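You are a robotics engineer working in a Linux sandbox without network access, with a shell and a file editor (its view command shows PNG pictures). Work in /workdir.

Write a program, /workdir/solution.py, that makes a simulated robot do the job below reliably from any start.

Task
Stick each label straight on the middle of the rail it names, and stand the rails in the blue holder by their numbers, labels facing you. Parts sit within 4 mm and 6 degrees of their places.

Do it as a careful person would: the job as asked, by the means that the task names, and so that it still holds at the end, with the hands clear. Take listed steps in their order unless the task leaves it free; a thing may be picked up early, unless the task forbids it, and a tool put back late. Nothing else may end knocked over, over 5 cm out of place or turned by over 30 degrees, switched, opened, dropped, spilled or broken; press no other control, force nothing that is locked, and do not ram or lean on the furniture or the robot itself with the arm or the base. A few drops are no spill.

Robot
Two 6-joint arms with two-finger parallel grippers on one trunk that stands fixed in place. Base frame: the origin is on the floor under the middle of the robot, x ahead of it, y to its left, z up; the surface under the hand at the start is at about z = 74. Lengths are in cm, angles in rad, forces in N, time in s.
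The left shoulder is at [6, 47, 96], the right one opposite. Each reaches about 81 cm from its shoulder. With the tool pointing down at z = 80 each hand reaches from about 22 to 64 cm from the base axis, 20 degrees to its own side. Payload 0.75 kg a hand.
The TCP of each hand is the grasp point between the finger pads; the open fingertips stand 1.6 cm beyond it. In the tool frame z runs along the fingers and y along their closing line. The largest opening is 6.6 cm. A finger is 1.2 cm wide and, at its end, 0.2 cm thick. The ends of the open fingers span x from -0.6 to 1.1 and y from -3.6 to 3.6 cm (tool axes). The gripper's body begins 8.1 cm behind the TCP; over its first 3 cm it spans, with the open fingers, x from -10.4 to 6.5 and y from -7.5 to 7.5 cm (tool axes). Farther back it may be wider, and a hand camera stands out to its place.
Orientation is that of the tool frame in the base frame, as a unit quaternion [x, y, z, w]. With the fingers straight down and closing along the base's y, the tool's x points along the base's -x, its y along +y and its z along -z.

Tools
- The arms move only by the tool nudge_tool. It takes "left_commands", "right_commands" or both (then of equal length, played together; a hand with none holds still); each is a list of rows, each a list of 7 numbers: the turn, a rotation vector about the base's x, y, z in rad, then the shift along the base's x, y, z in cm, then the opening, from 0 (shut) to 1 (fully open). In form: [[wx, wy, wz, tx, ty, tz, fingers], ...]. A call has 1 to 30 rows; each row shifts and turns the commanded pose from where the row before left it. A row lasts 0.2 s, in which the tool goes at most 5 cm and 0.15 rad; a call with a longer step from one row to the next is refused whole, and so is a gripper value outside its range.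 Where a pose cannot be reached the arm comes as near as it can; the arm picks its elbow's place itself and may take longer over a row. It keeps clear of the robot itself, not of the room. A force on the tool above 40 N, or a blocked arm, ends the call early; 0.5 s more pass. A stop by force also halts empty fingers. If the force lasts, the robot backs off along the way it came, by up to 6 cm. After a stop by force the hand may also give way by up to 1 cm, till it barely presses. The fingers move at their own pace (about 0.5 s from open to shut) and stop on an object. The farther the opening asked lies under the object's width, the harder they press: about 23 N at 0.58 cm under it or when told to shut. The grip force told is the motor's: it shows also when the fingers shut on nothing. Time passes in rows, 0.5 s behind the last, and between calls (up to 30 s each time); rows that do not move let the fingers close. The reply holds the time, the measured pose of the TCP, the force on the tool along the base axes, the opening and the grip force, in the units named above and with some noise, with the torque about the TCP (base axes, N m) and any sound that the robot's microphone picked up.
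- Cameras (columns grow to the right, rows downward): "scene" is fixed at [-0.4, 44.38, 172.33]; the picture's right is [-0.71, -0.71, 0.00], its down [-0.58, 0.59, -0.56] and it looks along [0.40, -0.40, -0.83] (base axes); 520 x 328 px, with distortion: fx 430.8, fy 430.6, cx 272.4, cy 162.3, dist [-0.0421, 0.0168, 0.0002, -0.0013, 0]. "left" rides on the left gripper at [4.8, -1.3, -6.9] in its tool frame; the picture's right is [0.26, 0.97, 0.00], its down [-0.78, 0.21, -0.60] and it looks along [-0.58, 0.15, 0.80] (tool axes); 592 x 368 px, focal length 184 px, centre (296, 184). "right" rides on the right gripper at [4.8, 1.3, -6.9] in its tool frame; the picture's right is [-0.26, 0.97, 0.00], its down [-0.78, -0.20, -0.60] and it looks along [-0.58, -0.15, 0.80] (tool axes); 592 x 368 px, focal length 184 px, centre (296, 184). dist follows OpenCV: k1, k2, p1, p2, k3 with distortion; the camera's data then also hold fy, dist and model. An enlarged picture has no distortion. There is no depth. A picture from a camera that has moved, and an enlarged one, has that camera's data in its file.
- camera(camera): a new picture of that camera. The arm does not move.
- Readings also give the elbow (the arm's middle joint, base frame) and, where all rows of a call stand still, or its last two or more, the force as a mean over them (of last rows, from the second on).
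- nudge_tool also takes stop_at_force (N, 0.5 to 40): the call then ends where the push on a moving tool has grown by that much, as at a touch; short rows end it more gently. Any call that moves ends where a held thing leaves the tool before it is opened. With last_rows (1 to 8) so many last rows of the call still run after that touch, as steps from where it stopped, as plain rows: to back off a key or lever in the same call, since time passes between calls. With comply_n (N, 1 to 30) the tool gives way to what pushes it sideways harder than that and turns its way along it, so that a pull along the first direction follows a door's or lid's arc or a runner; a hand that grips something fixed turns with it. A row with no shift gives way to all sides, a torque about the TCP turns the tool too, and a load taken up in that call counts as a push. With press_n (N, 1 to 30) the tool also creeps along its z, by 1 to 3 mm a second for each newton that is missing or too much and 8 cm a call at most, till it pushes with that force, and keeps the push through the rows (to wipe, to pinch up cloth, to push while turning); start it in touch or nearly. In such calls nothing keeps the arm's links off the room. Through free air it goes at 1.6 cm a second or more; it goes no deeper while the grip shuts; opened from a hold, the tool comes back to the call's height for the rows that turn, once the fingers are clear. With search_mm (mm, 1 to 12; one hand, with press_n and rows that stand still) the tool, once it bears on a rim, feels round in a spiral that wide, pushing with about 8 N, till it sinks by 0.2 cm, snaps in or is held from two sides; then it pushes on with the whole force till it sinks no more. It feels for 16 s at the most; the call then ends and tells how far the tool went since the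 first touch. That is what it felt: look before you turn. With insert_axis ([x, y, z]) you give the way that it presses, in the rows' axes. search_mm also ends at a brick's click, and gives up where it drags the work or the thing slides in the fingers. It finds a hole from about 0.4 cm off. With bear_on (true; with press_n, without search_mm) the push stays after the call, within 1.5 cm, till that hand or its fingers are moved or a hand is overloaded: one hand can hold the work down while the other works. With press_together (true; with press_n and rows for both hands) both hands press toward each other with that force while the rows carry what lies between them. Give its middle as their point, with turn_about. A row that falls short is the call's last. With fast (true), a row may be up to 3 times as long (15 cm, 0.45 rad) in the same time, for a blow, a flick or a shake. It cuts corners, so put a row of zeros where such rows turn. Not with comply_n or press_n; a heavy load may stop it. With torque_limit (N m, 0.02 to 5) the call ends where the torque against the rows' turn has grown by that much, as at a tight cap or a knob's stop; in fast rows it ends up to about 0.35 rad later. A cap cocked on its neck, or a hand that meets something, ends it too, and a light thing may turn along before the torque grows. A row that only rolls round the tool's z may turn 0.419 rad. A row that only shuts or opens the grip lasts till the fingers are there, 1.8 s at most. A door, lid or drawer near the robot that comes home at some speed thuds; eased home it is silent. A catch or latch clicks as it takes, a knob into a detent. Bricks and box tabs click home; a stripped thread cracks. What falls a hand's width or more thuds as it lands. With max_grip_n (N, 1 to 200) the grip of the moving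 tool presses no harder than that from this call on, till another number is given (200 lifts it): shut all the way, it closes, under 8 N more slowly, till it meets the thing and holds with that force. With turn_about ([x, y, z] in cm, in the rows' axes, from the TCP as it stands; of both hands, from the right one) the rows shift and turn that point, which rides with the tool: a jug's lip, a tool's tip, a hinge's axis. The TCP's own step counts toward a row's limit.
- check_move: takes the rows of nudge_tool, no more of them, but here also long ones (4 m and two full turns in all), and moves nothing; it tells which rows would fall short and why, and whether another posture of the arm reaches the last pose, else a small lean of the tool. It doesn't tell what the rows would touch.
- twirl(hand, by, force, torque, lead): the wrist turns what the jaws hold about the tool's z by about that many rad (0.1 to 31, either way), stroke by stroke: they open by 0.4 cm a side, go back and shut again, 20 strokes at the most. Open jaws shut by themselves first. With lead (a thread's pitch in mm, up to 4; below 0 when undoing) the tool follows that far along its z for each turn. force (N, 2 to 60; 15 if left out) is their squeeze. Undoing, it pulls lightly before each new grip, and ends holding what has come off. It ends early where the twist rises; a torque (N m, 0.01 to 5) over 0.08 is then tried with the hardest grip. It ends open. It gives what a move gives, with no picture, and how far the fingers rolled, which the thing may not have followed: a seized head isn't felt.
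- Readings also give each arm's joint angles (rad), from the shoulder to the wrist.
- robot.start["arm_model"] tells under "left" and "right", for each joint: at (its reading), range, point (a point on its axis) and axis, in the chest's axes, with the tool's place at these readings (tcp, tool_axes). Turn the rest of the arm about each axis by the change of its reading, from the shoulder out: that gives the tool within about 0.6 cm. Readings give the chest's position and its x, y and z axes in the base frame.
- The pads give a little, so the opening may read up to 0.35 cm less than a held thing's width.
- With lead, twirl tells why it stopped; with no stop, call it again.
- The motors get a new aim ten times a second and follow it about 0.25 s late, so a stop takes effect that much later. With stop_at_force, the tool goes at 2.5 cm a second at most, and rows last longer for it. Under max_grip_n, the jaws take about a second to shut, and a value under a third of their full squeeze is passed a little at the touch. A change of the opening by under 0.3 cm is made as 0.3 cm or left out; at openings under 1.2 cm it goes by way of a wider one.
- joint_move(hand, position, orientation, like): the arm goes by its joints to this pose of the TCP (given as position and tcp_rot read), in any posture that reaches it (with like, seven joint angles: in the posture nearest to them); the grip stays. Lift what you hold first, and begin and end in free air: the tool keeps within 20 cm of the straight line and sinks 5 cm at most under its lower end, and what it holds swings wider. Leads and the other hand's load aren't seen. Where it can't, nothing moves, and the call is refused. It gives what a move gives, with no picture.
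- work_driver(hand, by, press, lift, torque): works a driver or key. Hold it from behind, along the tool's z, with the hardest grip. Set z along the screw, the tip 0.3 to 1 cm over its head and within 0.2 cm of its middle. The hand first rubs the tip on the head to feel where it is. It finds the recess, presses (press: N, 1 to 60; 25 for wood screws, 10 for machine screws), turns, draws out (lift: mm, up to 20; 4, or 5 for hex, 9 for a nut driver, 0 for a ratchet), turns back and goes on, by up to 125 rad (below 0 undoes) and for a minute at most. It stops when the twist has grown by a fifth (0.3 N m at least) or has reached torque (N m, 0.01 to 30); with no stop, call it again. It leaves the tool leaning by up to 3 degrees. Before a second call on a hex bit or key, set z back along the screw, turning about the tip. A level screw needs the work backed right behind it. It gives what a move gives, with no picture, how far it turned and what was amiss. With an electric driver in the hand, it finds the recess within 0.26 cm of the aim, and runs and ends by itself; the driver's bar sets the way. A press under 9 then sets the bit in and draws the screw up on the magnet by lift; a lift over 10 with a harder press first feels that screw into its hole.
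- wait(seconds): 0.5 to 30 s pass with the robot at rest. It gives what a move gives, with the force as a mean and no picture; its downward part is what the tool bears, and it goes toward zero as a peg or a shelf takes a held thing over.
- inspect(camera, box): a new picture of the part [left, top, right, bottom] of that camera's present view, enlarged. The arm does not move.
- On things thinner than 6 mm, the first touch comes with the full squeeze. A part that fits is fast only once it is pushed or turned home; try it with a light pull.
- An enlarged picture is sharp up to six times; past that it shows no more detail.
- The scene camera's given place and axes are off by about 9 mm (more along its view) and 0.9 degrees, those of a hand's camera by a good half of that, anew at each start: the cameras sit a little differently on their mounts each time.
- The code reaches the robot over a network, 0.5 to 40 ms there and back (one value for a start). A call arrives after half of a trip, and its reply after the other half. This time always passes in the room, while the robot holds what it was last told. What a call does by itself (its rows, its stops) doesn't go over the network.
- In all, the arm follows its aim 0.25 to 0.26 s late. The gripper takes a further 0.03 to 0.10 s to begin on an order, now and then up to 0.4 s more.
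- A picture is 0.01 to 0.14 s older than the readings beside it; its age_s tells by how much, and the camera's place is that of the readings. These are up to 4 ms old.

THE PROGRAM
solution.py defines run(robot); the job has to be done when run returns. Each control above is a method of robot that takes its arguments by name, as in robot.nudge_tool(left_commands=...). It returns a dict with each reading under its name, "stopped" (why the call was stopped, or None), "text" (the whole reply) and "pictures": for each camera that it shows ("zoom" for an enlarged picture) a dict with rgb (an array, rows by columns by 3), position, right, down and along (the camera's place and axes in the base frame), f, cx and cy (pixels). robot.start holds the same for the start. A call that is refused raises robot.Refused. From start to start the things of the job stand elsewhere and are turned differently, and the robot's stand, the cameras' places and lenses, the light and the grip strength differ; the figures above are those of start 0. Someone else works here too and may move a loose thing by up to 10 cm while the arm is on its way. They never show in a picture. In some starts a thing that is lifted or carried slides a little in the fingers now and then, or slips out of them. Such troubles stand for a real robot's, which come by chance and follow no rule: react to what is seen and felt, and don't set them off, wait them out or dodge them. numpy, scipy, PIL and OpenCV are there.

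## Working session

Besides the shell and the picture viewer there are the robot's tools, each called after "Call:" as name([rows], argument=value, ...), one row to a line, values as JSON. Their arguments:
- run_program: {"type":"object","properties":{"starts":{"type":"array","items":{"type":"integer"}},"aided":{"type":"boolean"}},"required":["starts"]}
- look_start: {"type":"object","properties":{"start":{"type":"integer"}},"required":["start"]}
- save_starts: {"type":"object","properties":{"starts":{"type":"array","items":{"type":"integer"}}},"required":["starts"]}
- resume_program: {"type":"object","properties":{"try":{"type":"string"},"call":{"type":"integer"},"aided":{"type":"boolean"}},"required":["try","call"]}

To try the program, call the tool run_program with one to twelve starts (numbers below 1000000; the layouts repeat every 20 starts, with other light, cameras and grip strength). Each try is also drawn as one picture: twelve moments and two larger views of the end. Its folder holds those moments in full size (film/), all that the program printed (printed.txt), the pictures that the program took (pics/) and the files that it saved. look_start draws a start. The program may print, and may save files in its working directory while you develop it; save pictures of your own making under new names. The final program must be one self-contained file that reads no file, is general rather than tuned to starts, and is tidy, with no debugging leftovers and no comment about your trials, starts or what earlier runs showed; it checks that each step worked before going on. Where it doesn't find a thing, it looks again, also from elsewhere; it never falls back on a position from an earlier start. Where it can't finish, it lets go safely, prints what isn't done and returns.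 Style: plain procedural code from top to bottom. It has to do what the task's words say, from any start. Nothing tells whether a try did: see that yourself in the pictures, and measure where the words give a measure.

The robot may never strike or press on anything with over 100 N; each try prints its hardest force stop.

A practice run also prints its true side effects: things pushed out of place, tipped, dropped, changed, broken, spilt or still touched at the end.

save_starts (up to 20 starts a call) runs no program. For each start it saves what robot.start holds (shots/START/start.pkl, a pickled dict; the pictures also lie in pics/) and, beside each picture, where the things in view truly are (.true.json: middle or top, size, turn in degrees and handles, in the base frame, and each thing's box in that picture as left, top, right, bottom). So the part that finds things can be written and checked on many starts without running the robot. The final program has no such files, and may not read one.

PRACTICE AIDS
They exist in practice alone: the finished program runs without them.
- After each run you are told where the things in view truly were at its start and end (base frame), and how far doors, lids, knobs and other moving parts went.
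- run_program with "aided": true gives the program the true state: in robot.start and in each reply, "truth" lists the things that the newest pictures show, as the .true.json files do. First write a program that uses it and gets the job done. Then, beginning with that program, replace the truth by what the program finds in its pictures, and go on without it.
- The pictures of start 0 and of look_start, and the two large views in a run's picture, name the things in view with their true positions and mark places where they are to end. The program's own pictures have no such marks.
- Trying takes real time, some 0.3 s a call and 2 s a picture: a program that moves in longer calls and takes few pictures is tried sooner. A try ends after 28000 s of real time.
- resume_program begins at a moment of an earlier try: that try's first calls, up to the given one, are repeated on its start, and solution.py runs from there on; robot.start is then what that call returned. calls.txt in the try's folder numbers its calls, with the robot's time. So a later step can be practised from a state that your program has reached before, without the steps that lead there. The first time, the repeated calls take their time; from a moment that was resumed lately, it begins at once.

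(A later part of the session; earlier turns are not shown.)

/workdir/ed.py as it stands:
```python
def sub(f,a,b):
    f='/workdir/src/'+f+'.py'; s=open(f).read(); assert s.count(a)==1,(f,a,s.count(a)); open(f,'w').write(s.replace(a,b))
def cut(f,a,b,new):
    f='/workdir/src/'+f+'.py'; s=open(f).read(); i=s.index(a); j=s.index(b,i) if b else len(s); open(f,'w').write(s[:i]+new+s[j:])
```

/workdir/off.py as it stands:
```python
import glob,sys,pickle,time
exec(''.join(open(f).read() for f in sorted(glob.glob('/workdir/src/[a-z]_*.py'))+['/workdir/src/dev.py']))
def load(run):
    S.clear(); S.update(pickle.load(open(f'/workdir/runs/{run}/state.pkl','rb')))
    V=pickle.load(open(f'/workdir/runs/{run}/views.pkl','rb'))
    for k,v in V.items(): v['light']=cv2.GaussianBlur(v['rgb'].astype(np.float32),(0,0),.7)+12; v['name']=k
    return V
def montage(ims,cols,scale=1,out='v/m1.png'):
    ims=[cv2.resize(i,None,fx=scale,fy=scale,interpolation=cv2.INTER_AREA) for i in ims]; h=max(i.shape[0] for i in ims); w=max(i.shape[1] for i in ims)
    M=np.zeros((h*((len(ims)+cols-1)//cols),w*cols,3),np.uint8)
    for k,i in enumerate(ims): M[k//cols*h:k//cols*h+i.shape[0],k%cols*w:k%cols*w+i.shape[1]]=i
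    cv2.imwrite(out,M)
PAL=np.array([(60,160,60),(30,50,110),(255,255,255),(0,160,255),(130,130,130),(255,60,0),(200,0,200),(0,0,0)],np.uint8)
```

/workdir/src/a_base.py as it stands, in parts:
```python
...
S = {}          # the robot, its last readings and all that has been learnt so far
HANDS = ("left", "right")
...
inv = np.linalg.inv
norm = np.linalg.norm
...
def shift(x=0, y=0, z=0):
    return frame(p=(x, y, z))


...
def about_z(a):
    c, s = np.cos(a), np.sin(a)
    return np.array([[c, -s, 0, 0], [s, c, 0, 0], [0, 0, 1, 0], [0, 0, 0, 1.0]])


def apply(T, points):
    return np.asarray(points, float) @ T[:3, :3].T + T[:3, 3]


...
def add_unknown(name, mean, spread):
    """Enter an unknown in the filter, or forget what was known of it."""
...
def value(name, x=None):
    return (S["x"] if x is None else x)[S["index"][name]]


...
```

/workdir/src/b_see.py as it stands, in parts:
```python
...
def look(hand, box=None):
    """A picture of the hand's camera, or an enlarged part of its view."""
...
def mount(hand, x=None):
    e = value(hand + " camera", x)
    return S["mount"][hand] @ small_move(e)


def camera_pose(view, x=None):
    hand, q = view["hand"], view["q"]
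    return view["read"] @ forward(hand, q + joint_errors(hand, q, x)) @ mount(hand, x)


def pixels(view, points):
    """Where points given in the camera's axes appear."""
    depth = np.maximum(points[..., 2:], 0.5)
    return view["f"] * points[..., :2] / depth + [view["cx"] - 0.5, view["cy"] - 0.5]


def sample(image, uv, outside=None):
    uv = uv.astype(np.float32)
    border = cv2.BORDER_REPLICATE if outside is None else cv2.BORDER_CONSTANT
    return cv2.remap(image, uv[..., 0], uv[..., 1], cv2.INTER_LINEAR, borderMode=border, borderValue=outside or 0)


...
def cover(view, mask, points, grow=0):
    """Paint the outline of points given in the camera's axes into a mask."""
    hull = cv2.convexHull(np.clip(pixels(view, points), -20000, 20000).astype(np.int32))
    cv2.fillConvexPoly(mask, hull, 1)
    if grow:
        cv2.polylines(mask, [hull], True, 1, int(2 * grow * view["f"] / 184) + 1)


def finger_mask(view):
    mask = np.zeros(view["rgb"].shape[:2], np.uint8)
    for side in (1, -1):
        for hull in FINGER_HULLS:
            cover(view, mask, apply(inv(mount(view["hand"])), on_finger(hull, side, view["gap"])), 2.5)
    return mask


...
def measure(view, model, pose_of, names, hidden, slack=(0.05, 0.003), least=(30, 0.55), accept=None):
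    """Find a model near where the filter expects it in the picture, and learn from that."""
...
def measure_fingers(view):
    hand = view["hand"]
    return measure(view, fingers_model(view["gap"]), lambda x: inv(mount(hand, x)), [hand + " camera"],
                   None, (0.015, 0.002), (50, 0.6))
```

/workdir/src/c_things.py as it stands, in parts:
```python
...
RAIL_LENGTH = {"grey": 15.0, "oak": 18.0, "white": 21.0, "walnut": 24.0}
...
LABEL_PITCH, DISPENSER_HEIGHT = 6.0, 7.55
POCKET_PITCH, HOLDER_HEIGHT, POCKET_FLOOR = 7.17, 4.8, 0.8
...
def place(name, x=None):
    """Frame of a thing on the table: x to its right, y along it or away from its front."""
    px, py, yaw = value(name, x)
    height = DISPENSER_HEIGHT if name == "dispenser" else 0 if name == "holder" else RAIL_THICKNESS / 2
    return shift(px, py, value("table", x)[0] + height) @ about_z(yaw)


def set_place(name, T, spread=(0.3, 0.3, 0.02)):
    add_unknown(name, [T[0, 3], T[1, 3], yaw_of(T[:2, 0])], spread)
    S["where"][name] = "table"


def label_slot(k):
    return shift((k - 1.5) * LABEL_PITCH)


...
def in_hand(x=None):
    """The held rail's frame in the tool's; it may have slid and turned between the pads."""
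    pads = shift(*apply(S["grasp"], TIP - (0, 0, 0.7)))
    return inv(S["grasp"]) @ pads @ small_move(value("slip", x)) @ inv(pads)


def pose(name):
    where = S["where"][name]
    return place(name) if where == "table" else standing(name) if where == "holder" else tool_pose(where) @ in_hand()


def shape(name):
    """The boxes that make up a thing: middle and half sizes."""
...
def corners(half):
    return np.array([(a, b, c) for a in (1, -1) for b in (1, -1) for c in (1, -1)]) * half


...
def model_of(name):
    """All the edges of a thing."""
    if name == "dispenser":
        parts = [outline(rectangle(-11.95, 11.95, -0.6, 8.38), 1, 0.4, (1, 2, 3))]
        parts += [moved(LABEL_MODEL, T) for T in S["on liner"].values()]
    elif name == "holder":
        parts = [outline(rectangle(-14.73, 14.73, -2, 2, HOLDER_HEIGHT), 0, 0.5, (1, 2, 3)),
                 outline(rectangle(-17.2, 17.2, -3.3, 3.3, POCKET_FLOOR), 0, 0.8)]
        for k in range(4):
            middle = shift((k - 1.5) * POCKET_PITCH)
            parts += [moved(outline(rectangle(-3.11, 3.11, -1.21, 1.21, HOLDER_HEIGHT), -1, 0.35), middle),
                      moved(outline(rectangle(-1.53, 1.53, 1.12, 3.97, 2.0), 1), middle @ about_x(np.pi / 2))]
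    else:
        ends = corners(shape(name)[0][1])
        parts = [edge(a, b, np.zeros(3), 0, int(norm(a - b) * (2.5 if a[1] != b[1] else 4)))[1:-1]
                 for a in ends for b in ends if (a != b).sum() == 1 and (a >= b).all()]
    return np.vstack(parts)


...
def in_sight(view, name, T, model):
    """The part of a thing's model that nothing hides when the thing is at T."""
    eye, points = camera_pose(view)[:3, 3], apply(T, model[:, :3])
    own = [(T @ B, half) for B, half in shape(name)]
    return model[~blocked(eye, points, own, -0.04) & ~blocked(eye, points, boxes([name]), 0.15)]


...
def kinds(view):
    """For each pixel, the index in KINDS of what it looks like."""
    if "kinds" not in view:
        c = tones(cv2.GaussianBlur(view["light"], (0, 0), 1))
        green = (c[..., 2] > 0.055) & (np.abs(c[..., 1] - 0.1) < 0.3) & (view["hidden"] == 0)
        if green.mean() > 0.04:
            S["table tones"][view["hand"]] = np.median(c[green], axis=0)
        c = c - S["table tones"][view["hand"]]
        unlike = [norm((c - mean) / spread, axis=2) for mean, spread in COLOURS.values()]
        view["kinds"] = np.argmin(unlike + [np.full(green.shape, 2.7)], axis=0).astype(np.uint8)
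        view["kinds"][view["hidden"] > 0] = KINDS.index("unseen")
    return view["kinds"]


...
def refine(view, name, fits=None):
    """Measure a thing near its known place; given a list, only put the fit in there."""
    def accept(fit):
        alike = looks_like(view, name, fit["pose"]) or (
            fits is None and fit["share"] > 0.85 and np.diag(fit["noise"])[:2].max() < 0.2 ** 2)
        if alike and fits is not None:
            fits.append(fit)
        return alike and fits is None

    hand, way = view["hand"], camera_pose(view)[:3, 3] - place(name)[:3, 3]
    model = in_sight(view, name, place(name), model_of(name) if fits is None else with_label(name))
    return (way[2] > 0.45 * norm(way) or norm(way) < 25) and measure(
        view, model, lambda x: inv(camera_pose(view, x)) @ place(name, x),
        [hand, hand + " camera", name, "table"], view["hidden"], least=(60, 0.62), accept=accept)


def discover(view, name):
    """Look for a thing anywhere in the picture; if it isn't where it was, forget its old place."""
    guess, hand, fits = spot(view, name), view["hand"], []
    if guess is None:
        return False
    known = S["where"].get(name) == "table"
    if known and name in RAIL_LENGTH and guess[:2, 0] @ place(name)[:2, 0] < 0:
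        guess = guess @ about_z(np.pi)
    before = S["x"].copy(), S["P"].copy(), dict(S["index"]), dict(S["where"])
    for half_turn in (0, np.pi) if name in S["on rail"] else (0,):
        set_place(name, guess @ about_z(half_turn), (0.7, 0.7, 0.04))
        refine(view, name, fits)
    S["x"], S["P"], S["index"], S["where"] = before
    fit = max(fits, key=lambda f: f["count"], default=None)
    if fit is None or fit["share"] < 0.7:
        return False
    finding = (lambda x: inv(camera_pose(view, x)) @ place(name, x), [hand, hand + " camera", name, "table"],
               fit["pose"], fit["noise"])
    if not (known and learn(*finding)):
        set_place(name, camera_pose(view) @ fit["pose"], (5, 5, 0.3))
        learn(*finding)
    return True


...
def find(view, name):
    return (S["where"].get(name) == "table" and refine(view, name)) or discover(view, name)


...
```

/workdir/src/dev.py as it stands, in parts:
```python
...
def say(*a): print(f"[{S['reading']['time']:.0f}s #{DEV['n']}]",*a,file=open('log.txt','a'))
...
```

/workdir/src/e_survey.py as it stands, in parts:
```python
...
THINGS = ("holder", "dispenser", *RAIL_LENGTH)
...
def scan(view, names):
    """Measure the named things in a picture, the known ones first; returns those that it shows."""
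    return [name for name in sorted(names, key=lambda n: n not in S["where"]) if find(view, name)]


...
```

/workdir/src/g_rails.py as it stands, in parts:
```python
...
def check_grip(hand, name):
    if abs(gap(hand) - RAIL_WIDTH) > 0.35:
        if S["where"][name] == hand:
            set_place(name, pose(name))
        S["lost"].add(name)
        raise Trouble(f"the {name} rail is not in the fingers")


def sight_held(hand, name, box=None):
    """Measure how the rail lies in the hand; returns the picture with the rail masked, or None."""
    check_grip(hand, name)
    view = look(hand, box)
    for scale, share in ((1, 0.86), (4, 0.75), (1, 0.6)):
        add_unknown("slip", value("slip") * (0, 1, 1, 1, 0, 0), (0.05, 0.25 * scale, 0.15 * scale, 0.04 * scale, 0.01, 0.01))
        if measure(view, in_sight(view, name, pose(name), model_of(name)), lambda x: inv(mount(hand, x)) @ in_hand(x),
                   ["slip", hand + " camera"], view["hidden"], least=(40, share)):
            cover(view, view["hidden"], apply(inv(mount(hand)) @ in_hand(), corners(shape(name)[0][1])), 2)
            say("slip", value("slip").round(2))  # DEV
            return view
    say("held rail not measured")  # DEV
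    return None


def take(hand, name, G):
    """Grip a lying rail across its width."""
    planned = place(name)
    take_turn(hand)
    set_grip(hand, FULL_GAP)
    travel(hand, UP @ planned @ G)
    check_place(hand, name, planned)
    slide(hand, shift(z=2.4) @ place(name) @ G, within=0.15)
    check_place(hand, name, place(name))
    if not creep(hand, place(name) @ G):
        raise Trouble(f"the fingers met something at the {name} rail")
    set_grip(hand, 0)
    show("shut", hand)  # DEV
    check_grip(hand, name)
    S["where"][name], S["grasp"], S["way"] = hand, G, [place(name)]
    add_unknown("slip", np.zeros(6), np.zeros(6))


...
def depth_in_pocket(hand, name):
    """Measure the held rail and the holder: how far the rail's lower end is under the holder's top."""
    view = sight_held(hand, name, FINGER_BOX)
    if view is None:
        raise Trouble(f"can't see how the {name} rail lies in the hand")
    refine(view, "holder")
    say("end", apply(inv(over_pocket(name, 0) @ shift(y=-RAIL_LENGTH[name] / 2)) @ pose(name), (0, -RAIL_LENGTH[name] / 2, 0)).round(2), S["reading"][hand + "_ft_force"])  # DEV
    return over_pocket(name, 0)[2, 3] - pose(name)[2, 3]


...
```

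```bash
cd /workdir && grep holder runs/053_start98/notes.txt | head -40; cat runs/053_start98/printed.txt | head -20; ls runs/053_start98 | tr '\n' ' ' | cut -c1-300; nproc; free -g
```

```text
006 holder NO 445 0.89
008 holder ok 486 0.97
009 holder NO 31 0.54
011 holder NO 6 0.50
013 holder ok 429 0.86
015 holder NO 465 0.87
015 holder NO 362 0.75
017 holder NO 287 0.77
017 holder NO 287 0.77
018 holder NO 0 0.00
044 holder NO 12 0.36
045 holder NO 2 0.11
046 holder NO 13 0.35
047 holder NO 12 0.32
048 holder NO 12 0.31
049 holder NO 7 0.24
050 holder NO 11 0.31
051 holder NO 12 0.31
052 holder NO 9 0.29
053 holder NO 9 0.24
054 holder NO 10 0.27
055 holder NO 3 0.33
056 holder NO 2 0.17
057 holder NO 2 0.11
058 holder NO 3 0.23
059 holder NO 3 0.20
060 holder NO 1 0.08
061 holder NO 3 0.43
062 holder NO 2 0.18
063 holder NO 1 0.07
064 holder NO 0 0.00
065 holder NO 1 0.09
066 holder NO 2 0.25
067 holder NO 0 0.00
068 holder NO 0 0.00
069 holder NO 0 0.00
070 holder NO 0 0.00
071 holder NO 0 0.00
072 holder NO 0 0.00
073 holder NO 0 0.00
Not done: the label is not true on the middle of the white rail.
Not done: the walnut rail has no label.
Not done: the walnut rail is not in the holder.
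001.jpg 002.jpg 003.jpg 004.jpg 005.jpg 006.jpg 007.jpg 008.jpg 009.jpg 010.jpg 011.jpg 012.jpg 013.jpg 014.jpg 015.jpg 016.jpg 017.jpg 018.jpg 019.jpg 020.jpg 021.jpg 022.jpg 023.jpg 024.jpg 025.jpg 026.jpg 027.jpg 028.jpg 029.jpg 030.jpg 031.jpg 032.jpg 033.jpg 034.jpg 035.jpg 036.jpg 037.jpg 038.
2
               total        used        free      shared  buff/cache   available
Mem:               3           0           2           0           0           3
Swap:              0           0           0
```

```bash
cd /workdir && cat > /tmp/a.py <<'E'
from off import *
ims=[cv2.imread(f'runs/053_start98/{k:03d}.jpg') for k in (2,4,6,8,15,17)]
montage(ims,2,1)
E
PYTHONPATH=. python3 /tmp/a.py
```

```text
Traceback (most recent call last):
  File "/tmp/a.py", line 1, in <module>
    from off import *
  File "/workdir/off.py", line 2, in <module>
    exec(''.join(open(f).read() for f in sorted(glob.glob('/workdir/src/[a-z]_*.py'))+['/workdir/src/dev.py']))
    ~~~~^^^^^^^^^^^^^^^^^^^^^^^^^^^^^^^^^^^^^^^^^^^^^^^^^^^^^^^^^^^^^^^^^^^^^^^^^^^^^^^^^^^^^^^^^^^^^^^^^^^^^^^
  File "<string>", line 10, in <module>
ModuleNotFoundError: No module named 'cv2'
```

View /workdir/v/m1.png

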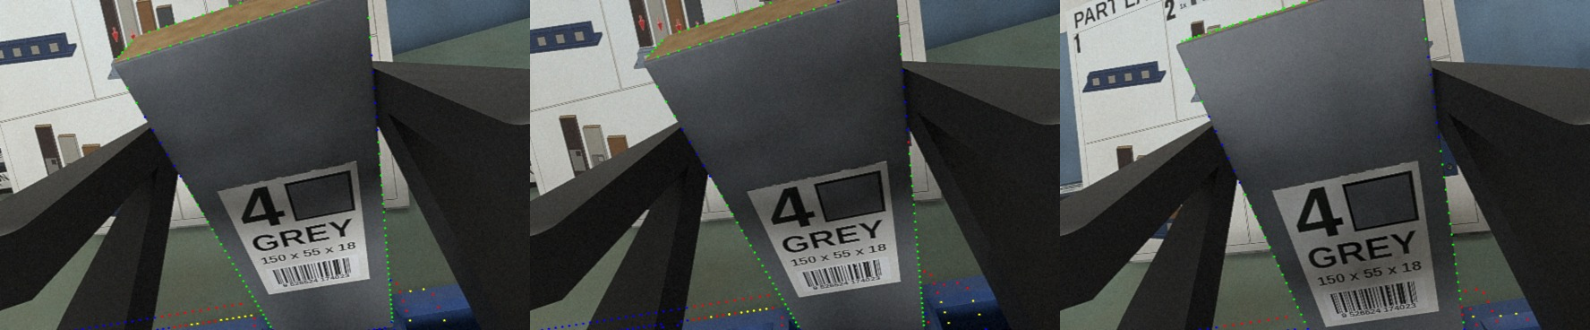

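```bash
cd /workdir && echo $PYTHONPATH; cat > py.sh <<'E'
cd /workdir; OMP_NUM_THREADS=1 PYTHONPATH=/workdir:$PYTHONPATH python3 "$@"
E
bash py.sh /tmp/a.py
```

```text
(no output)
```

View /workdir/v/m1.png

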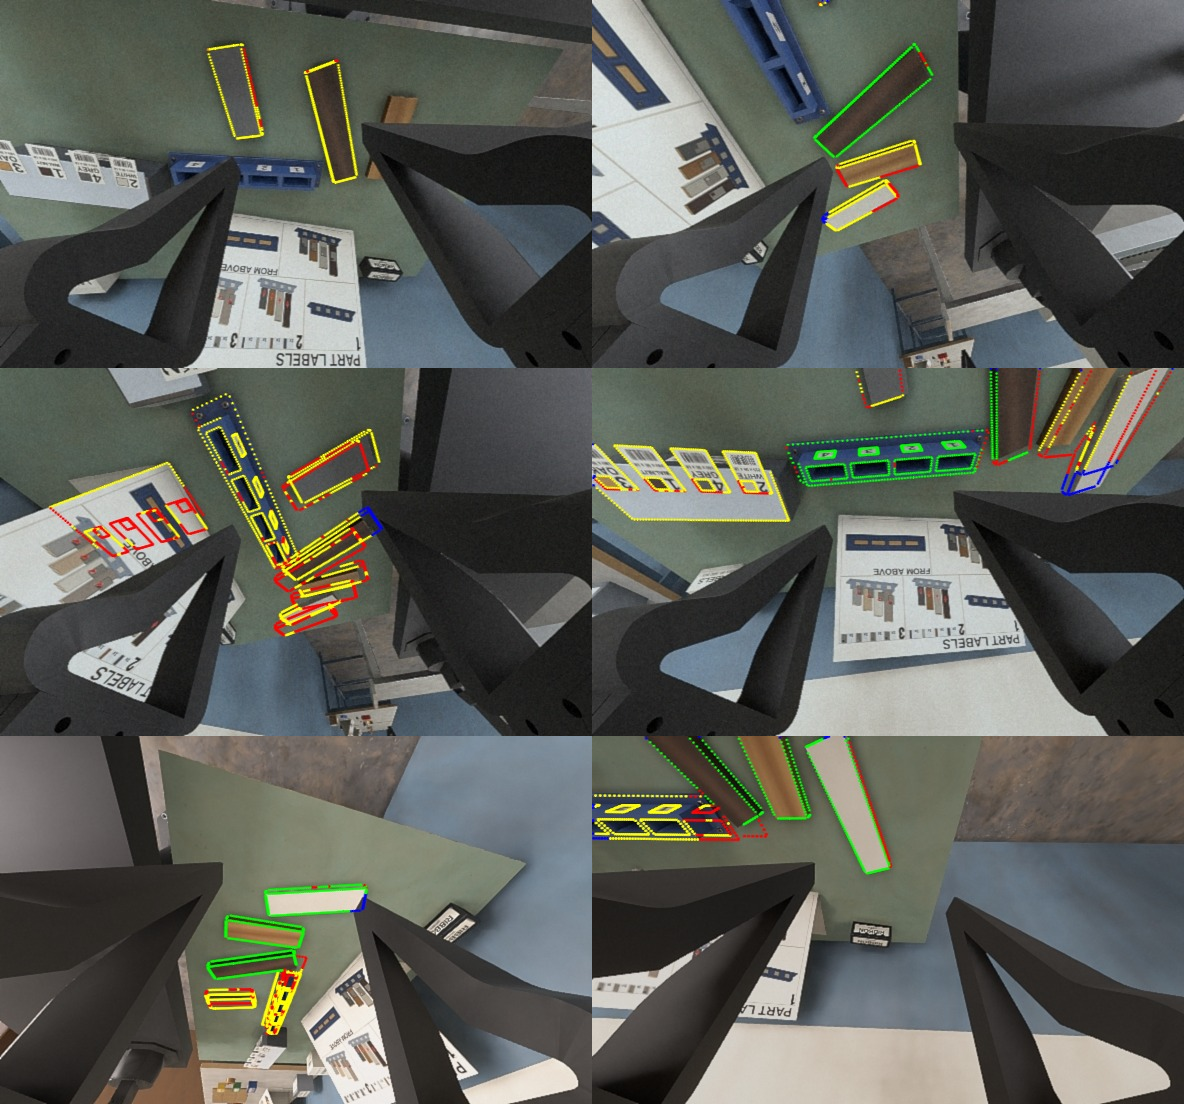

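```bash
cd /workdir && cat > /tmp/a.py <<'E'
from off import *
V=load('053_start98')
ims=[cv2.resize(V[k]['rgb'][...,::-1][a:a+150,b:b+260],None,fx=3,fy=3,interpolation=cv2.INTER_CUBIC) for k,a,b in (('017',0,0),('013',0,200),('008',0,260),('018',0,0))]
montage(ims,2,1)
for k in sorted(V)[:45]:
    v=V[k]
    if 'holder' in v['index']: print(k,v['hand'],v['x'][v['index']['holder']].round(2),v['x'][v['index']['walnut']].round(2),v['x'][0].round(2))
E
bash py.sh /tmp/a.py; head -50 runs/053_start98/notes.txt | tr '\n' ';'; ls runs/053_start98 | grep -v jpg
```

```text
007 right [ 48.58 -24.15  -1.52] [38.64 -5.31 -1.15] 74.0
008 right [ 48.56 -24.15  -1.52] [38.63 -5.31 -1.15] 74.0
009 right [ 47.27 -23.24  -1.54] [36.89 -5.2  -1.15] 74.09
010 left [ 46.93 -23.24  -1.53] [36.57 -5.26 -1.15] 74.12
011 left [ 46.93 -23.24  -1.53] [36.57 -5.26 -1.15] 74.12
012 left [ 46.8  -22.93  -1.53] [36.28 -5.02 -1.15] 74.13
013 left [ 46.8  -22.93  -1.53] [36.28 -5.03 -1.15] 74.13
014 left [ 46.84 -22.74  -1.54] [36.13 -4.86 -1.16] 74.15
015 left [ 46.84 -22.73  -1.54] [36.13 -4.86 -1.16] 74.16
016 left [ 47.4  -16.36  -1.57] [36.62 -5.15 -1.17] 74.19
017 left [ 47.41 -16.38  -1.57] [36.63 -5.16 -1.17] 74.19
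018 left [ 47.51 -16.59  -1.57] [36.77 -5.28 -1.18] 74.2
019 right [ 47.6  -16.65  -1.57] [36.9  -5.34 -1.18] 74.25
020 right [ 47.71 -16.44  -1.57] [37.01 -5.18 -1.18] 74.33
021 right [ 47.69 -16.35  -1.57] [36.99 -5.12 -1.18] 74.36
022 right [ 47.58 -16.35  -1.57] [36.92 -5.13 -1.18] 74.42
023 right [ 47.55 -16.34  -1.57] [36.89 -5.12 -1.18] 74.45
024 right [ 47.53 -16.34  -1.57] [36.88 -5.11 -1.18] 74.47
025 right [ 47.53 -16.34  -1.57] [36.88 -5.11 -1.18] 74.47
026 right [ 47.53 -16.34  -1.57] [36.88 -5.11 -1.18] 74.47
027 right [ 47.51 -16.34  -1.57] [36.86 -5.11 -1.18] 74.45
028 right [ 47.51 -16.34  -1.57] [36.86 -5.11 -1.18] 74.46
029 right [ 47.5  -16.35  -1.57] [36.85 -5.12 -1.18] 74.45
030 right [ 47.51 -16.34  -1.57] [36.86 -5.12 -1.18] 74.46
031 right [ 47.51 -16.34  -1.57] [36.86 -5.11 -1.18] 74.46
032 right [ 47.51 -16.34  -1.57] [36.86 -5.11 -1.18] 74.46
033 right [ 47.43 -16.38  -1.58] [36.8  -5.15 -1.18] 74.43
034 right [ 47.39 -16.4   -1.58] [36.77 -5.18 -1.18] 74.42
035 right [ 47.37 -16.41  -1.58] [36.76 -5.19 -1.18] 74.4
036 right [ 47.34 -16.44  -1.58] [36.73 -5.21 -1.18] 74.36
037 right [ 47.32 -16.46  -1.58] [36.72 -5.23 -1.18] 74.33
038 right [ 47.31 -16.47  -1.58] [36.71 -5.24 -1.18] 74.32
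039 right [ 47.3  -16.47  -1.58] [36.7  -5.24 -1.18] 74.32
040 right [ 47.29 -16.47  -1.58] [36.7  -5.25 -1.18] 74.32
041 right [ 47.29 -16.47  -1.58] [36.7  -5.25 -1.18] 74.31
042 right [ 47.29 -16.47  -1.58] [36.7  -5.25 -1.18] 74.31
043 right [ 47.29 -16.47  -1.58] [36.7  -5.25 -1.18] 74.29
044 right [ 47.29 -16.48  -1.58] [36.69 -5.25 -1.18] 74.26
045 right [ 47.29 -16.48  -1.58] [36.69 -5.25 -1.18] 74.26
001 fingers ok 75 0.89;002 grey NO 129 0.82;002 walnut NO 242 0.97;003 fingers ok 71 0.88;004 grey NO 4 0.67;004 walnut ok 215 0.96;004 oak NO 139 0.76;004 white NO 168 0.81;005 fingers ok 75 0.89;006 grey NO 62 0.40;006 grey NO 120 0.77;006 oak NO 61 0.33;006 oak NO 90 0.75;006 white NO 70 0.32;006 white NO 89 0.79;006 walnut NO 106 0.43;006 walnut NO 171 0.92;006 holder NO 445 0.89;006 dispenser NO 181 0.34;007 fingers ok 79 0.98;008 holder ok 486 0.97;008 grey NO 24 0.65;008 oak NO 45 0.49;008 white NO 18 0.27;008 white NO 52 0.58;008 walnut ok 79 0.65;008 dispenser NO 409 0.85;009 holder NO 31 0.54;009 dispenser ok 346 0.80;009 grey ok 92 0.75;009 oak NO 0 0.00;009 white NO 0 0.00;009 walnut NO 53 0.50;010 fingers ok 82 0.98;011 holder NO 6 0.50;011 grey ok 110 1.00;011 oak ok 172 1.00;011 white NO 14 0.07;011 white NO 162 0.93;011 walnut ok 192 1.00;012 fingers ok 67 0.88;013 holder ok 429 0.86;013 grey ok 169 0.94;013 oak ok 169 0.94;013 white ok 166 0.96;013 walnut ok 222 0.99;014 fingers ok 80 0.95;015 holder NO 465 0.87;015 holder NO 362 0.75;015 grey NO 104 0.58;calls.txt
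film
film.png
log.txt
m1.png
m2.png
m3.png
m4.png
m5.png
m6.png
m7.png
m8.png
m9.png
notes.txt
pics
printed.txt
solution.py
state.pkl
views.pkl
```

View /workdir/v/m1.png

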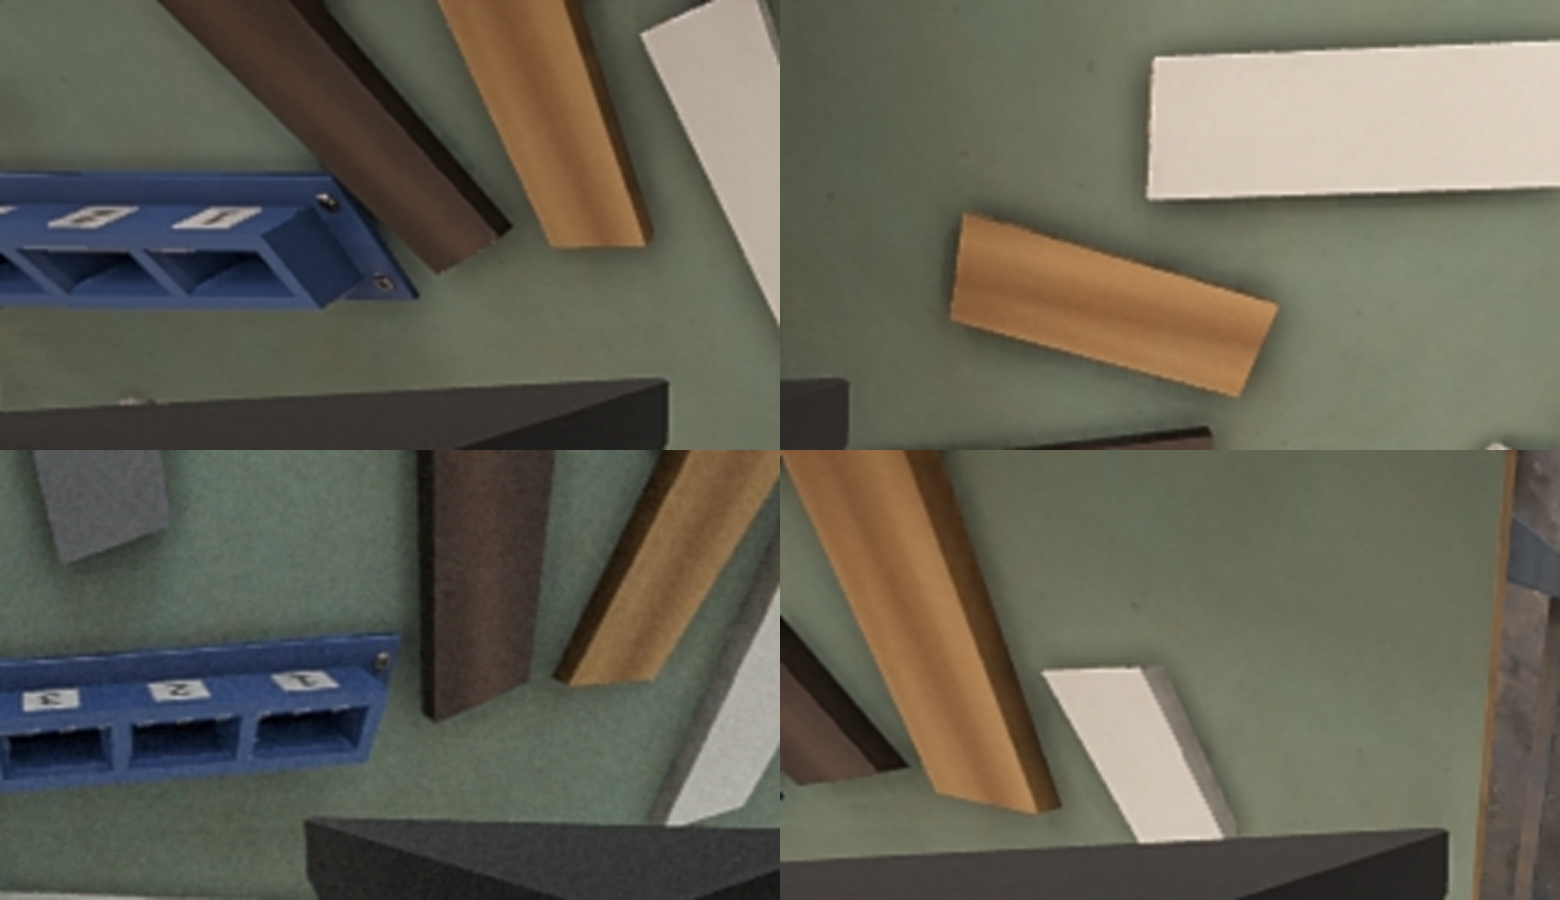

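```bash
cd /workdir && cat > /tmp/a.py <<'E'
from off import *
import off
V=load('053_start98')
class R: pass
def replay(V,upto):
    keep={k:S[k] for k in ('mount','reading')}
    S.update({"x": np.zeros(0), "P": np.zeros((0, 0)),"on liner": {k: label_slot(k) for k in range(4)},'index':{},'where':{},'on rail':{}})
    add_unknown("table", [74.0], [0.15])
    for hand in HANDS:
        S["table tones"][hand] = np.array([4.7, 0.1, 0.1])
        add_unknown(hand, np.zeros(8), [0.008, 0.012, 0.012, 0.03, 0.025, 0.05, 0.004, 0.006])
        add_unknown(hand + " camera", np.zeros(6), [0.3, 0.3, 0.7, 0.008, 0.008, 0.008])
    for k in sorted(V)[:upto]:
        v=V[k]
        if v['f']>200: measure_fingers(v)
        else: scan(v,THINGS)
replay(V,14)
v=V['015']
ll=off.looks_like
def l2(view,name,T):
    r=ll(view,name,T); print('looks',name,r); return r
off.looks_like=l2
le=off.learn
def le2(*a):
    r=le(*a); print('learn',r,np.sqrt(np.diag(a[3]))); return r
off.learn=le2
print(find(v,'holder'),NOTES[-2:], norm(camera_pose(v)[:3,3]-place('holder')[:3,3]))
montage([cv2.resize(v['rgb'][200:330,200:380,::-1],None,fx=4,fy=4),cv2.resize(PAL[kinds(v)][200:330,200:380],None,fx=4,fy=4)],2)
E
bash py.sh /tmp/a.py
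```

```text
looks holder True
learn False [0.931 0.161 0.465 0.023 0.011 0.006]
looks holder True
learn False [0.99  0.216 0.56  0.033 0.014 0.008]
learn True [0.99  0.216 0.56  0.033 0.014 0.008]
True ['015 holder NO 465 0.87', '015 holder NO 362 0.75'] 66.20203633417225
```

View /workdir/v/m1.png

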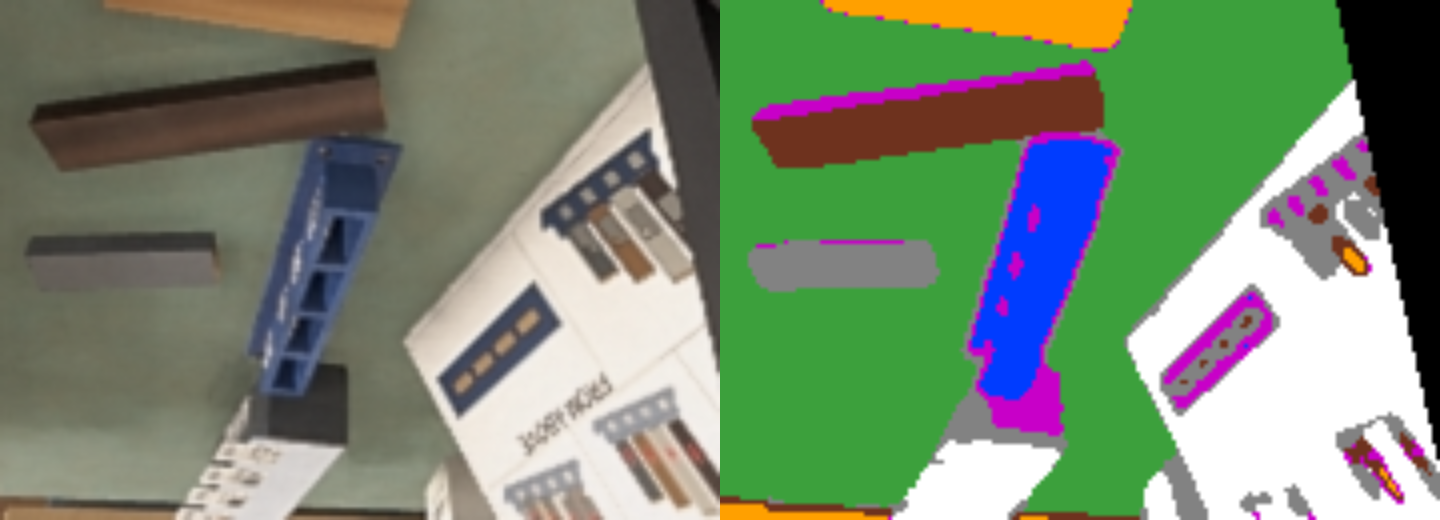

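```bash
cd /workdir && cat > /tmp/a.py <<'E'
from off import *
for run in ('053_start99','053_start111'):
    V=load(run); N=open(f'runs/{run}/notes.txt').read().split('\n')
    for l in N:
        if 'holder' in l and int(l[:3])>22:
            v=V[l[:3]]
            if v['f']<200: continue
            S['x'][:len(v['x'])]=v['x']; C=camera_pose(v)
            full=dict(v,f=184,cx=296,cy=184,rgb=np.zeros((368,592,3))); m=finger_mask(full)
            uv=pixels(full,apply(inv(C)@place('holder'),model_of('holder')[:,:3])); free=sample(m,uv[None],1)[0]==0
            print(l,v['hand'],free.sum(),uv[free].min(0).round(),uv[free].max(0).round())
E
bash py.sh /tmp/a.py | awk 'NR%2==0'
```

```text
049 holder ok 174 0.91 right 268 [246. 213.] [389. 282.]
051 holder ok 158 0.91 right 252 [245. 211.] [389. 282.]
053 holder ok 134 0.92 right 233 [246. 201.] [383. 280.]
083 holder ok 84 0.82 right 461 [249.  99.] [498. 196.]
085 holder ok 142 0.89 right 317 [245. 228.] [394. 295.]
087 holder ok 120 0.88 right 296 [245. 223.] [399. 294.]
089 holder ok 133 0.90 right 264 [245. 213.] [396. 291.]
123 holder ok 230 0.91 right 354 [250. 224.] [393. 285.]
125 holder ok 220 0.90 right 343 [249. 224.] [390. 286.]
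127 holder ok 190 0.92 right 313 [248. 218.] [389. 285.]
157 holder ok 61 0.92 right 513 [248. 104.] [337. 272.]
159 holder ok 145 0.99 right 231 [295. 224.] [390. 275.]
161 holder ok 121 0.95 right 223 [292. 222.] [392. 276.]
163 holder ok 115 0.95 right 211 [286. 216.] [390. 274.]
054 holder ok 140 0.94 right 254 [247. 188.] [375. 252.]
056 holder ok 157 0.90 right 247 [246. 191.] [374. 257.]
058 holder ok 123 0.93 right 222 [247. 184.] [377. 256.]
092 holder NO 31 0.86 right 447 [241. 129.] [356. 306.]
094 holder NO 2 1.00 right 333 [234. 268.] [422. 350.]
096 holder NO 11 1.00 right 305 [234. 258.] [415. 345.]
098 holder NO 17 0.55 right 270 [235. 242.] [408. 333.]
127 holder ok 163 0.93 right 237 [294. 226.] [389. 276.]
129 holder ok 146 0.90 right 227 [294. 226.] [392. 277.]
131 holder ok 125 0.92 right 214 [289. 220.] [389. 275.]
161 holder NO 5 0.38 right 271 [250. 117.] [319. 235.]
163 holder ok 195 0.98 right 341 [251. 222.] [390. 282.]
165 holder ok 189 0.96 right 333 [245. 219.] [388. 283.]
167 holder ok 166 0.99 right 292 [243. 214.] [391. 282.]
```

```bash
cd /workdir && cat an16.py | head -30; ls runs | tr '\n' ' '; du -sh runs; df -h . | tail -1; ls shots | tr '\n' ' '; ls shots/0 shots/0/pics; python3 -c "
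import json;print(json.load(open('shots/0/pics/000_scene.true.json')))" | cut -c1-900
```

```text
from off import *
def loadsv(n):
    S.clear(); S.update(pickle.load(open(f'v/sv{n}.pkl','rb')))
    green=cv2.morphologyEx(np.uint8(S['green']>0),cv2.MORPH_OPEN,np.ones((5,5)))
    _, parts, sizes, _ = cv2.connectedComponentsWithStats(green)
    top = np.zeros_like(green)
    cv2.fillConvexPoly(top, cv2.convexHull(cv2.findNonZero(np.uint8(parts == 1 + sizes[1:, 4].argmax()))), 1)
    clutter = top * (1 - green) * (S['other']>0)
    clutter = cv2.morphologyEx(np.uint8(clutter), cv2.MORPH_OPEN, np.ones((9, 9)))
    S["to rim"], S["to clutter"] = (cv2.distanceTransform(m, cv2.DIST_L2, 5) * CELL for m in (top, 1 - clutter))
    S['number']={'walnut':1,'white':2,'oak':3,'grey':4}; S['on liner']={n:label_slot(k) for n,k in {'white':0,'grey':1,'walnut':2,'oak':3}.items()}; S['label in hand']=None
def plan_img(extra=(),z=4):
    im=np.zeros((GRID.shape[0],GRID.shape[1],3),np.uint8); im[S['to rim']>0]=(60,120,60); im[S['to clutter']==0]=(200,0,200)
    im=cv2.resize(im,None,fx=2,fy=2,interpolation=cv2.INTER_NEAREST)
    px=lambda P:np.int32((np.atleast_2d(P)[:,:2]-GRID[0,0])*4)
    col=dict(grey=(130,130,130),oak=(0,160,255),white=(255,255,255),walnut=(30,50,110),holder=(255,60,0),dispenser=(200,255,255))
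    cv2.line(im,tuple(px([18,-60])[0]),tuple(px([18,60])[0]),(0,0,0),1)
    for h in HANDS: cv2.circle(im,tuple(px(SHOULDER[h])[0]),8,(0,0,255),-1)
    for n in S['where']:
        for B,half in shape(n): cv2.fillConvexPoly(im,cv2.convexHull(px(apply(pose(n)@B,corners(half)))),col[n])
    for n,T in extra:
        cv2.polylines(im,[cv2.convexHull(px(apply(T,corners(shape(n)[0][1]))))],True,col[n],1); cv2.circle(im,tuple(px(apply(T,(0,RAIL_LENGTH[n]/2-2,0)))[0]),3,col[n],-1)
    return np.ascontiguousarray(im[100:,:300].transpose(1,0,2)[::-1,::-1])
if __name__=='__main__':
    ims=[]
    for n in range(20,40):
        loadsv(n); im=plan_img(); cv2.putText(im,str(n-20),(5,20),0,.7,(0,255,255),2); ims.append(im)
        out=[]
        for k in range(4):
            s=''
002_start1 003_start1 004_start15 005_start15 006_start15 006_start17 006_start3 007_start15 008_start15 009_start15 010_start15 011_start15 012_start15 013_start15 014_start0 015_start17 016_start17 017_start20 017_start21 017_start22 017_start23 017_start24 017_start25 017_start26 017_start27 017_start28 017_start29 018_start30 018_start31 018_start32 018_start33 018_start34 018_start35 018_start36 018_start37 018_start38 018_start39 019_start26 020_start37 021_start37 022_start37 023_start39 024_start39 025_start39 026_start39 027_start39 028_start20 028_start21 028_start22 028_start23 029_start39 030_start39 031_start39 032_start21 033_start21 034_start21 035_start40 035_start41 036_start42 036_start43 036_start44 036_start45 036_start46 036_start47 036_start48 036_start49 037_start44 038_start44 039_start46 040_start46 041_start61 041_start64 041_start67 041_start69 042_start40 042_start41 042_start42 043_start64 043_start67 043_start69 043_start71 044_start70 044_start72 044_start73 044_start74 044_start75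 044_start76 045_start76 046_start0 047_start77 048_start75 049_start75 050_start75 051_start75 052_start78 052_start79 052_start81 052_start91 053_start111 053_start98 053_start99 5.7G	runs
/dev/vda        252G  7.2G   74G   9% /
0 1 10 11 12 13 14 15 16 17 18 19 2 3 4 5 6 7 8 9 shots/0:
pics
start.pkl

shots/0/pics:
000_left.json
000_left.png
000_left.true.json
000_right.json
000_right.png
000_right.true.json
000_scene.json
000_scene.png
000_scene.true.json
{'time_s': 0.0, 'things': [{'name': 'walnut rail', 'centre': [40.4, 14.3, 74.9], 'size': [5.5, 24.0, 1.8], 'yaw': -94.0, 'tilt': 0, 'foot_top_z': [74.0, 75.8], 'box': [212, 172, 289, 250]}, {'name': 'walnut rail label', 'centre': [30.7, -40.0, 81.6], 'size': [4.0, 6.0, 0.0], 'yaw': -115.0, 'tilt': 0, 'foot_top_z': [81.5, 81.6], 'box': [400, 88, 423, 106]}, {'name': 'white rail', 'centre': [49.1, 38.4, 74.9], 'size': [5.5, 21.0, 1.8], 'yaw': -83.0, 'tilt': 0, 'foot_top_z': [74.0, 75.8], 'box': [114, 216, 162, 274]}, {'name': 'white rail label', 'centre': [35.8, -29.1, 81.6], 'size': [4.0, 6.0, 0.0], 'yaw': -115.0, 'tilt': 0, 'foot_top_z': [81.5, 81.6], 'box': [363, 99, 385, 117]}, {'name': 'oak rail', 'centre': [37.3, 25.0, 74.9], 'size': [5.5, 18.0, 1.8], 'yaw': -81.0, 'tilt': 0, 'foot_top_z': [74.0, 75.8], 'box': [191, 216, 263, 276]}, {'name': 'oak rail label', 'centre': [28.2, -45.5, 
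```

```bash
cd /workdir && cp -r src src_old5 && cat > /tmp/e.py <<'E'
from ed import *
sub('c_things','''    return (way[2] > 0.45 * norm(way) or norm(way) < 25) and measure(''','''    return norm(way) < np.clip(way[2] / 0.45, 25, 58) and measure(''')
sub('c_things','''    for half_turn in (0, np.pi) if name in S["on rail"] else (0,):
        set_place(name, guess @ about_z(half_turn), (0.7, 0.7, 0.04))
''','''    for look_alike in look_alikes(name):
        set_place(name, guess @ look_alike, (0.7, 0.7, 0.04))
''')
sub('c_things','''def discover(view, name):''','''def look_alikes(name):
    """The moves after which a thing looks much the same."""
    if name in RAIL_LENGTH:
        return [np.eye(4), about_z(np.pi)] if name in S["on rail"] else [np.eye(4)]
    return [shift(k * (POCKET_PITCH if name == "holder" else LABEL_PITCH)) for k in (0, -1, 1)]


def discover(view, name):''')
cut('g_rails','def sight_held','def take(','''def mask_held(view, name):
    cover(view, view["hidden"], apply(inv(mount(view["hand"])) @ in_hand(), corners(shape(name)[0][1])), 2)
    return view


def sight_held(hand, name, box=None):
    """Measure how the rail lies in the hand; returns the picture, or None if it doesn't show that."""
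    check_grip(hand, name)
    view = look(hand, box)
    for scale, share in ((1, 0.86), (4, 0.75), (1, 0.6)):
        add_unknown("slip", value("slip") * (0, 1, 1, 1, 0, 0), (0.05, 0.25 * scale, 0.15 * scale, 0.04 * scale, 0.01, 0.01))
        if measure(view, in_sight(view, name, pose(name), model_of(name)), lambda x: inv(mount(hand, x)) @ in_hand(x),
                   ["slip", hand + " camera"], view["hidden"], least=(40, share)):
            say("slip", value("slip").round(2))  # DEV
            return view
    say("held rail not measured")  # DEV
    return None


''')
sub('g_rails','''    refine(view, "holder")
''','''    if not refine(mask_held(view, name), "holder"):
        refine(mask_held(look(hand), name), "holder")
''')
E
bash py.sh /tmp/e.py; cat > an31.py <<'E'
from off import *
import json
from multiprocessing import Pool
def replay(V,upto):
    S.update({"x": np.zeros(0), "P": np.zeros((0, 0)),"on liner": {k: label_slot(k) for k in range(4)},'index':{},'where':{},'on rail':{}})
    add_unknown("table", [74.0], [0.15])
    for hand in HANDS:
        S["table tones"][hand] = np.array([4.7, 0.1, 0.1])
        add_unknown(hand, np.zeros(8), [0.008, 0.012, 0.012, 0.03, 0.025, 0.05, 0.004, 0.006])
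        add_unknown(hand + " camera", np.zeros(6), [0.3, 0.3, 0.7, 0.008, 0.008, 0.008])
    for k in sorted(V)[:upto]:
        v=V[k]
        if v['f']>200: measure_fingers(v)
        else: scan(v,THINGS)
def one(run):
    V=load(run); replay(V,18); n=int(run.split('start')[1])%20
    T={t['name']:t for c in ('scene','left','right') for t in json.load(open(f'shots/{n}/pics/000_{c}.true.json'))['things']}
    out=[]
    for name in THINGS:
        t=T.get(name+' rail') or next((t for k,t in T.items() if name in k),None)
        if name not in S['where']: out.append(name+' MISSING')
        elif t:
            c=(place(name)@shape(name)[0][0])[:2,3]; out.append(f"{norm(c-t['centre'][:2]):.1f}")
    return run+' '+' '.join(out)
if __name__=='__main__':
    cv2.setNumThreads(0)
    with Pool() as p:
        for s in p.imap(one,[d[5:] for a in sys.argv[1:] for d in sorted(glob.glob(f'runs/{a}*'))]): print(s,flush=True)
E
time bash py.sh an31.py 036 041 042 044 047 052 053
```

```text
multiprocessing.pool.RemoteTraceback: 
"""
Traceback (most recent call last):
  File "/workdir/an31.py", line 16, in one
    V=load(run); replay(V,18); n=int(run.split('start')[1])%20
  File "/workdir/off.py", line 5, in load
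    V=pickle.load(open(f'/workdir/runs/{run}/views.pkl','rb'))
                  ~~~~^^^^^^^^^^^^^^^^^^^^^^^^^^^^^^^^^^^^^^^
FileNotFoundError: [Errno 2] No such file or directory: '/workdir/runs/036_start42/views.pkl'
"""

The above exception was the direct cause of the following exception:

Traceback (most recent call last):
  File "/workdir/an31.py", line 28, in <module>
    for s in p.imap(one,[d[5:] for a in sys.argv[1:] for d in sorted(glob.glob(f'runs/{a}*'))]): print(s,flush=True)
             ~~~~~~^^^^^^^^^^^^^^^^^^^^^^^^^^^^^^^^^^^^^^^^^^^^^^^^^^^^^^^^^^^^^^^^^^^^^^^^^^^^
FileNotFoundError: [Errno 2] No such file or directory: '/workdir/runs/036_start42/views.pkl'

real	0m0.400s
user	0m0.281s
sys	0m0.060s
```

```bash
cd /workdir && ls runs/*/views.pkl | cut -d/ -f2 | tr '\n' ' '; sed -i "s#\[d\[5:\] for a in sys.argv\[1:\] for d in sorted(glob.glob(f'runs/{a}\*'))\]#[d.split('/')[1] for a in sys.argv[1:] for d in sorted(glob.glob(f'runs/{a}*/views.pkl'))]#" an31.py; time bash py.sh an31.py 043 044 047 052 053
```

```text
007_start15 009_start15 010_start15 011_start15 012_start15 013_start15 015_start17 016_start17 017_start20 017_start21 017_start22 017_start23 017_start24 017_start25 017_start26 017_start27 017_start28 017_start29 018_start30 018_start31 018_start32 018_start33 018_start34 018_start35 018_start36 018_start37 018_start38 018_start39 019_start26 020_start37 021_start37 022_start37 023_start39 024_start39 025_start39 026_start39 027_start39 029_start39 030_start39 031_start39 041_start61 041_start64 041_start67 041_start69 043_start64 043_start67 043_start69 043_start71 044_start70 044_start72 044_start73 044_start74 044_start75 044_start76 045_start76 046_start0 047_start77 048_start75 049_start75 050_start75 051_start75 052_start78 052_start79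 052_start81 052_start91 053_start111 053_start98 053_start99 043_start64 0.6 0.4 0.1 0.1 0.2
043_start67 0.3 0.3 0.3 0.4
043_start69 0.3 0.3 0.4 0.5 0.4
043_start71 0.5 0.2 0.2 0.2 0.2
044_start70 0.4 0.2 0.2 0.3 0.2
044_start72 0.3 0.2 0.3 0.2
044_start73 0.5 0.3 0.5 0.5
044_start74 0.2 0.3 0.4 0.3
044_start75 0.5 0.2 0.2 0.3 0.2
044_start76 0.4 0.5 0.5 0.7
047_start77 0.5 0.7 0.9 1.2
052_start78 0.2 0.3 0.6 0.8 0.4
052_start79 0.3 0.2 0.3 0.3
052_start81 0.1 0.2 0.2 0.2 0.2
052_start91 0.3 0.2 0.1 0.1 0.1
053_start111 0.5 2.4 0.3 0.1 0.4
053_start98 0.5 1.0 1.0 1.1 0.9
053_start99 0.2 0.1 0.1 0.2
real	3m47.529s
user	7m14.847s
sys	0m8.757s
```

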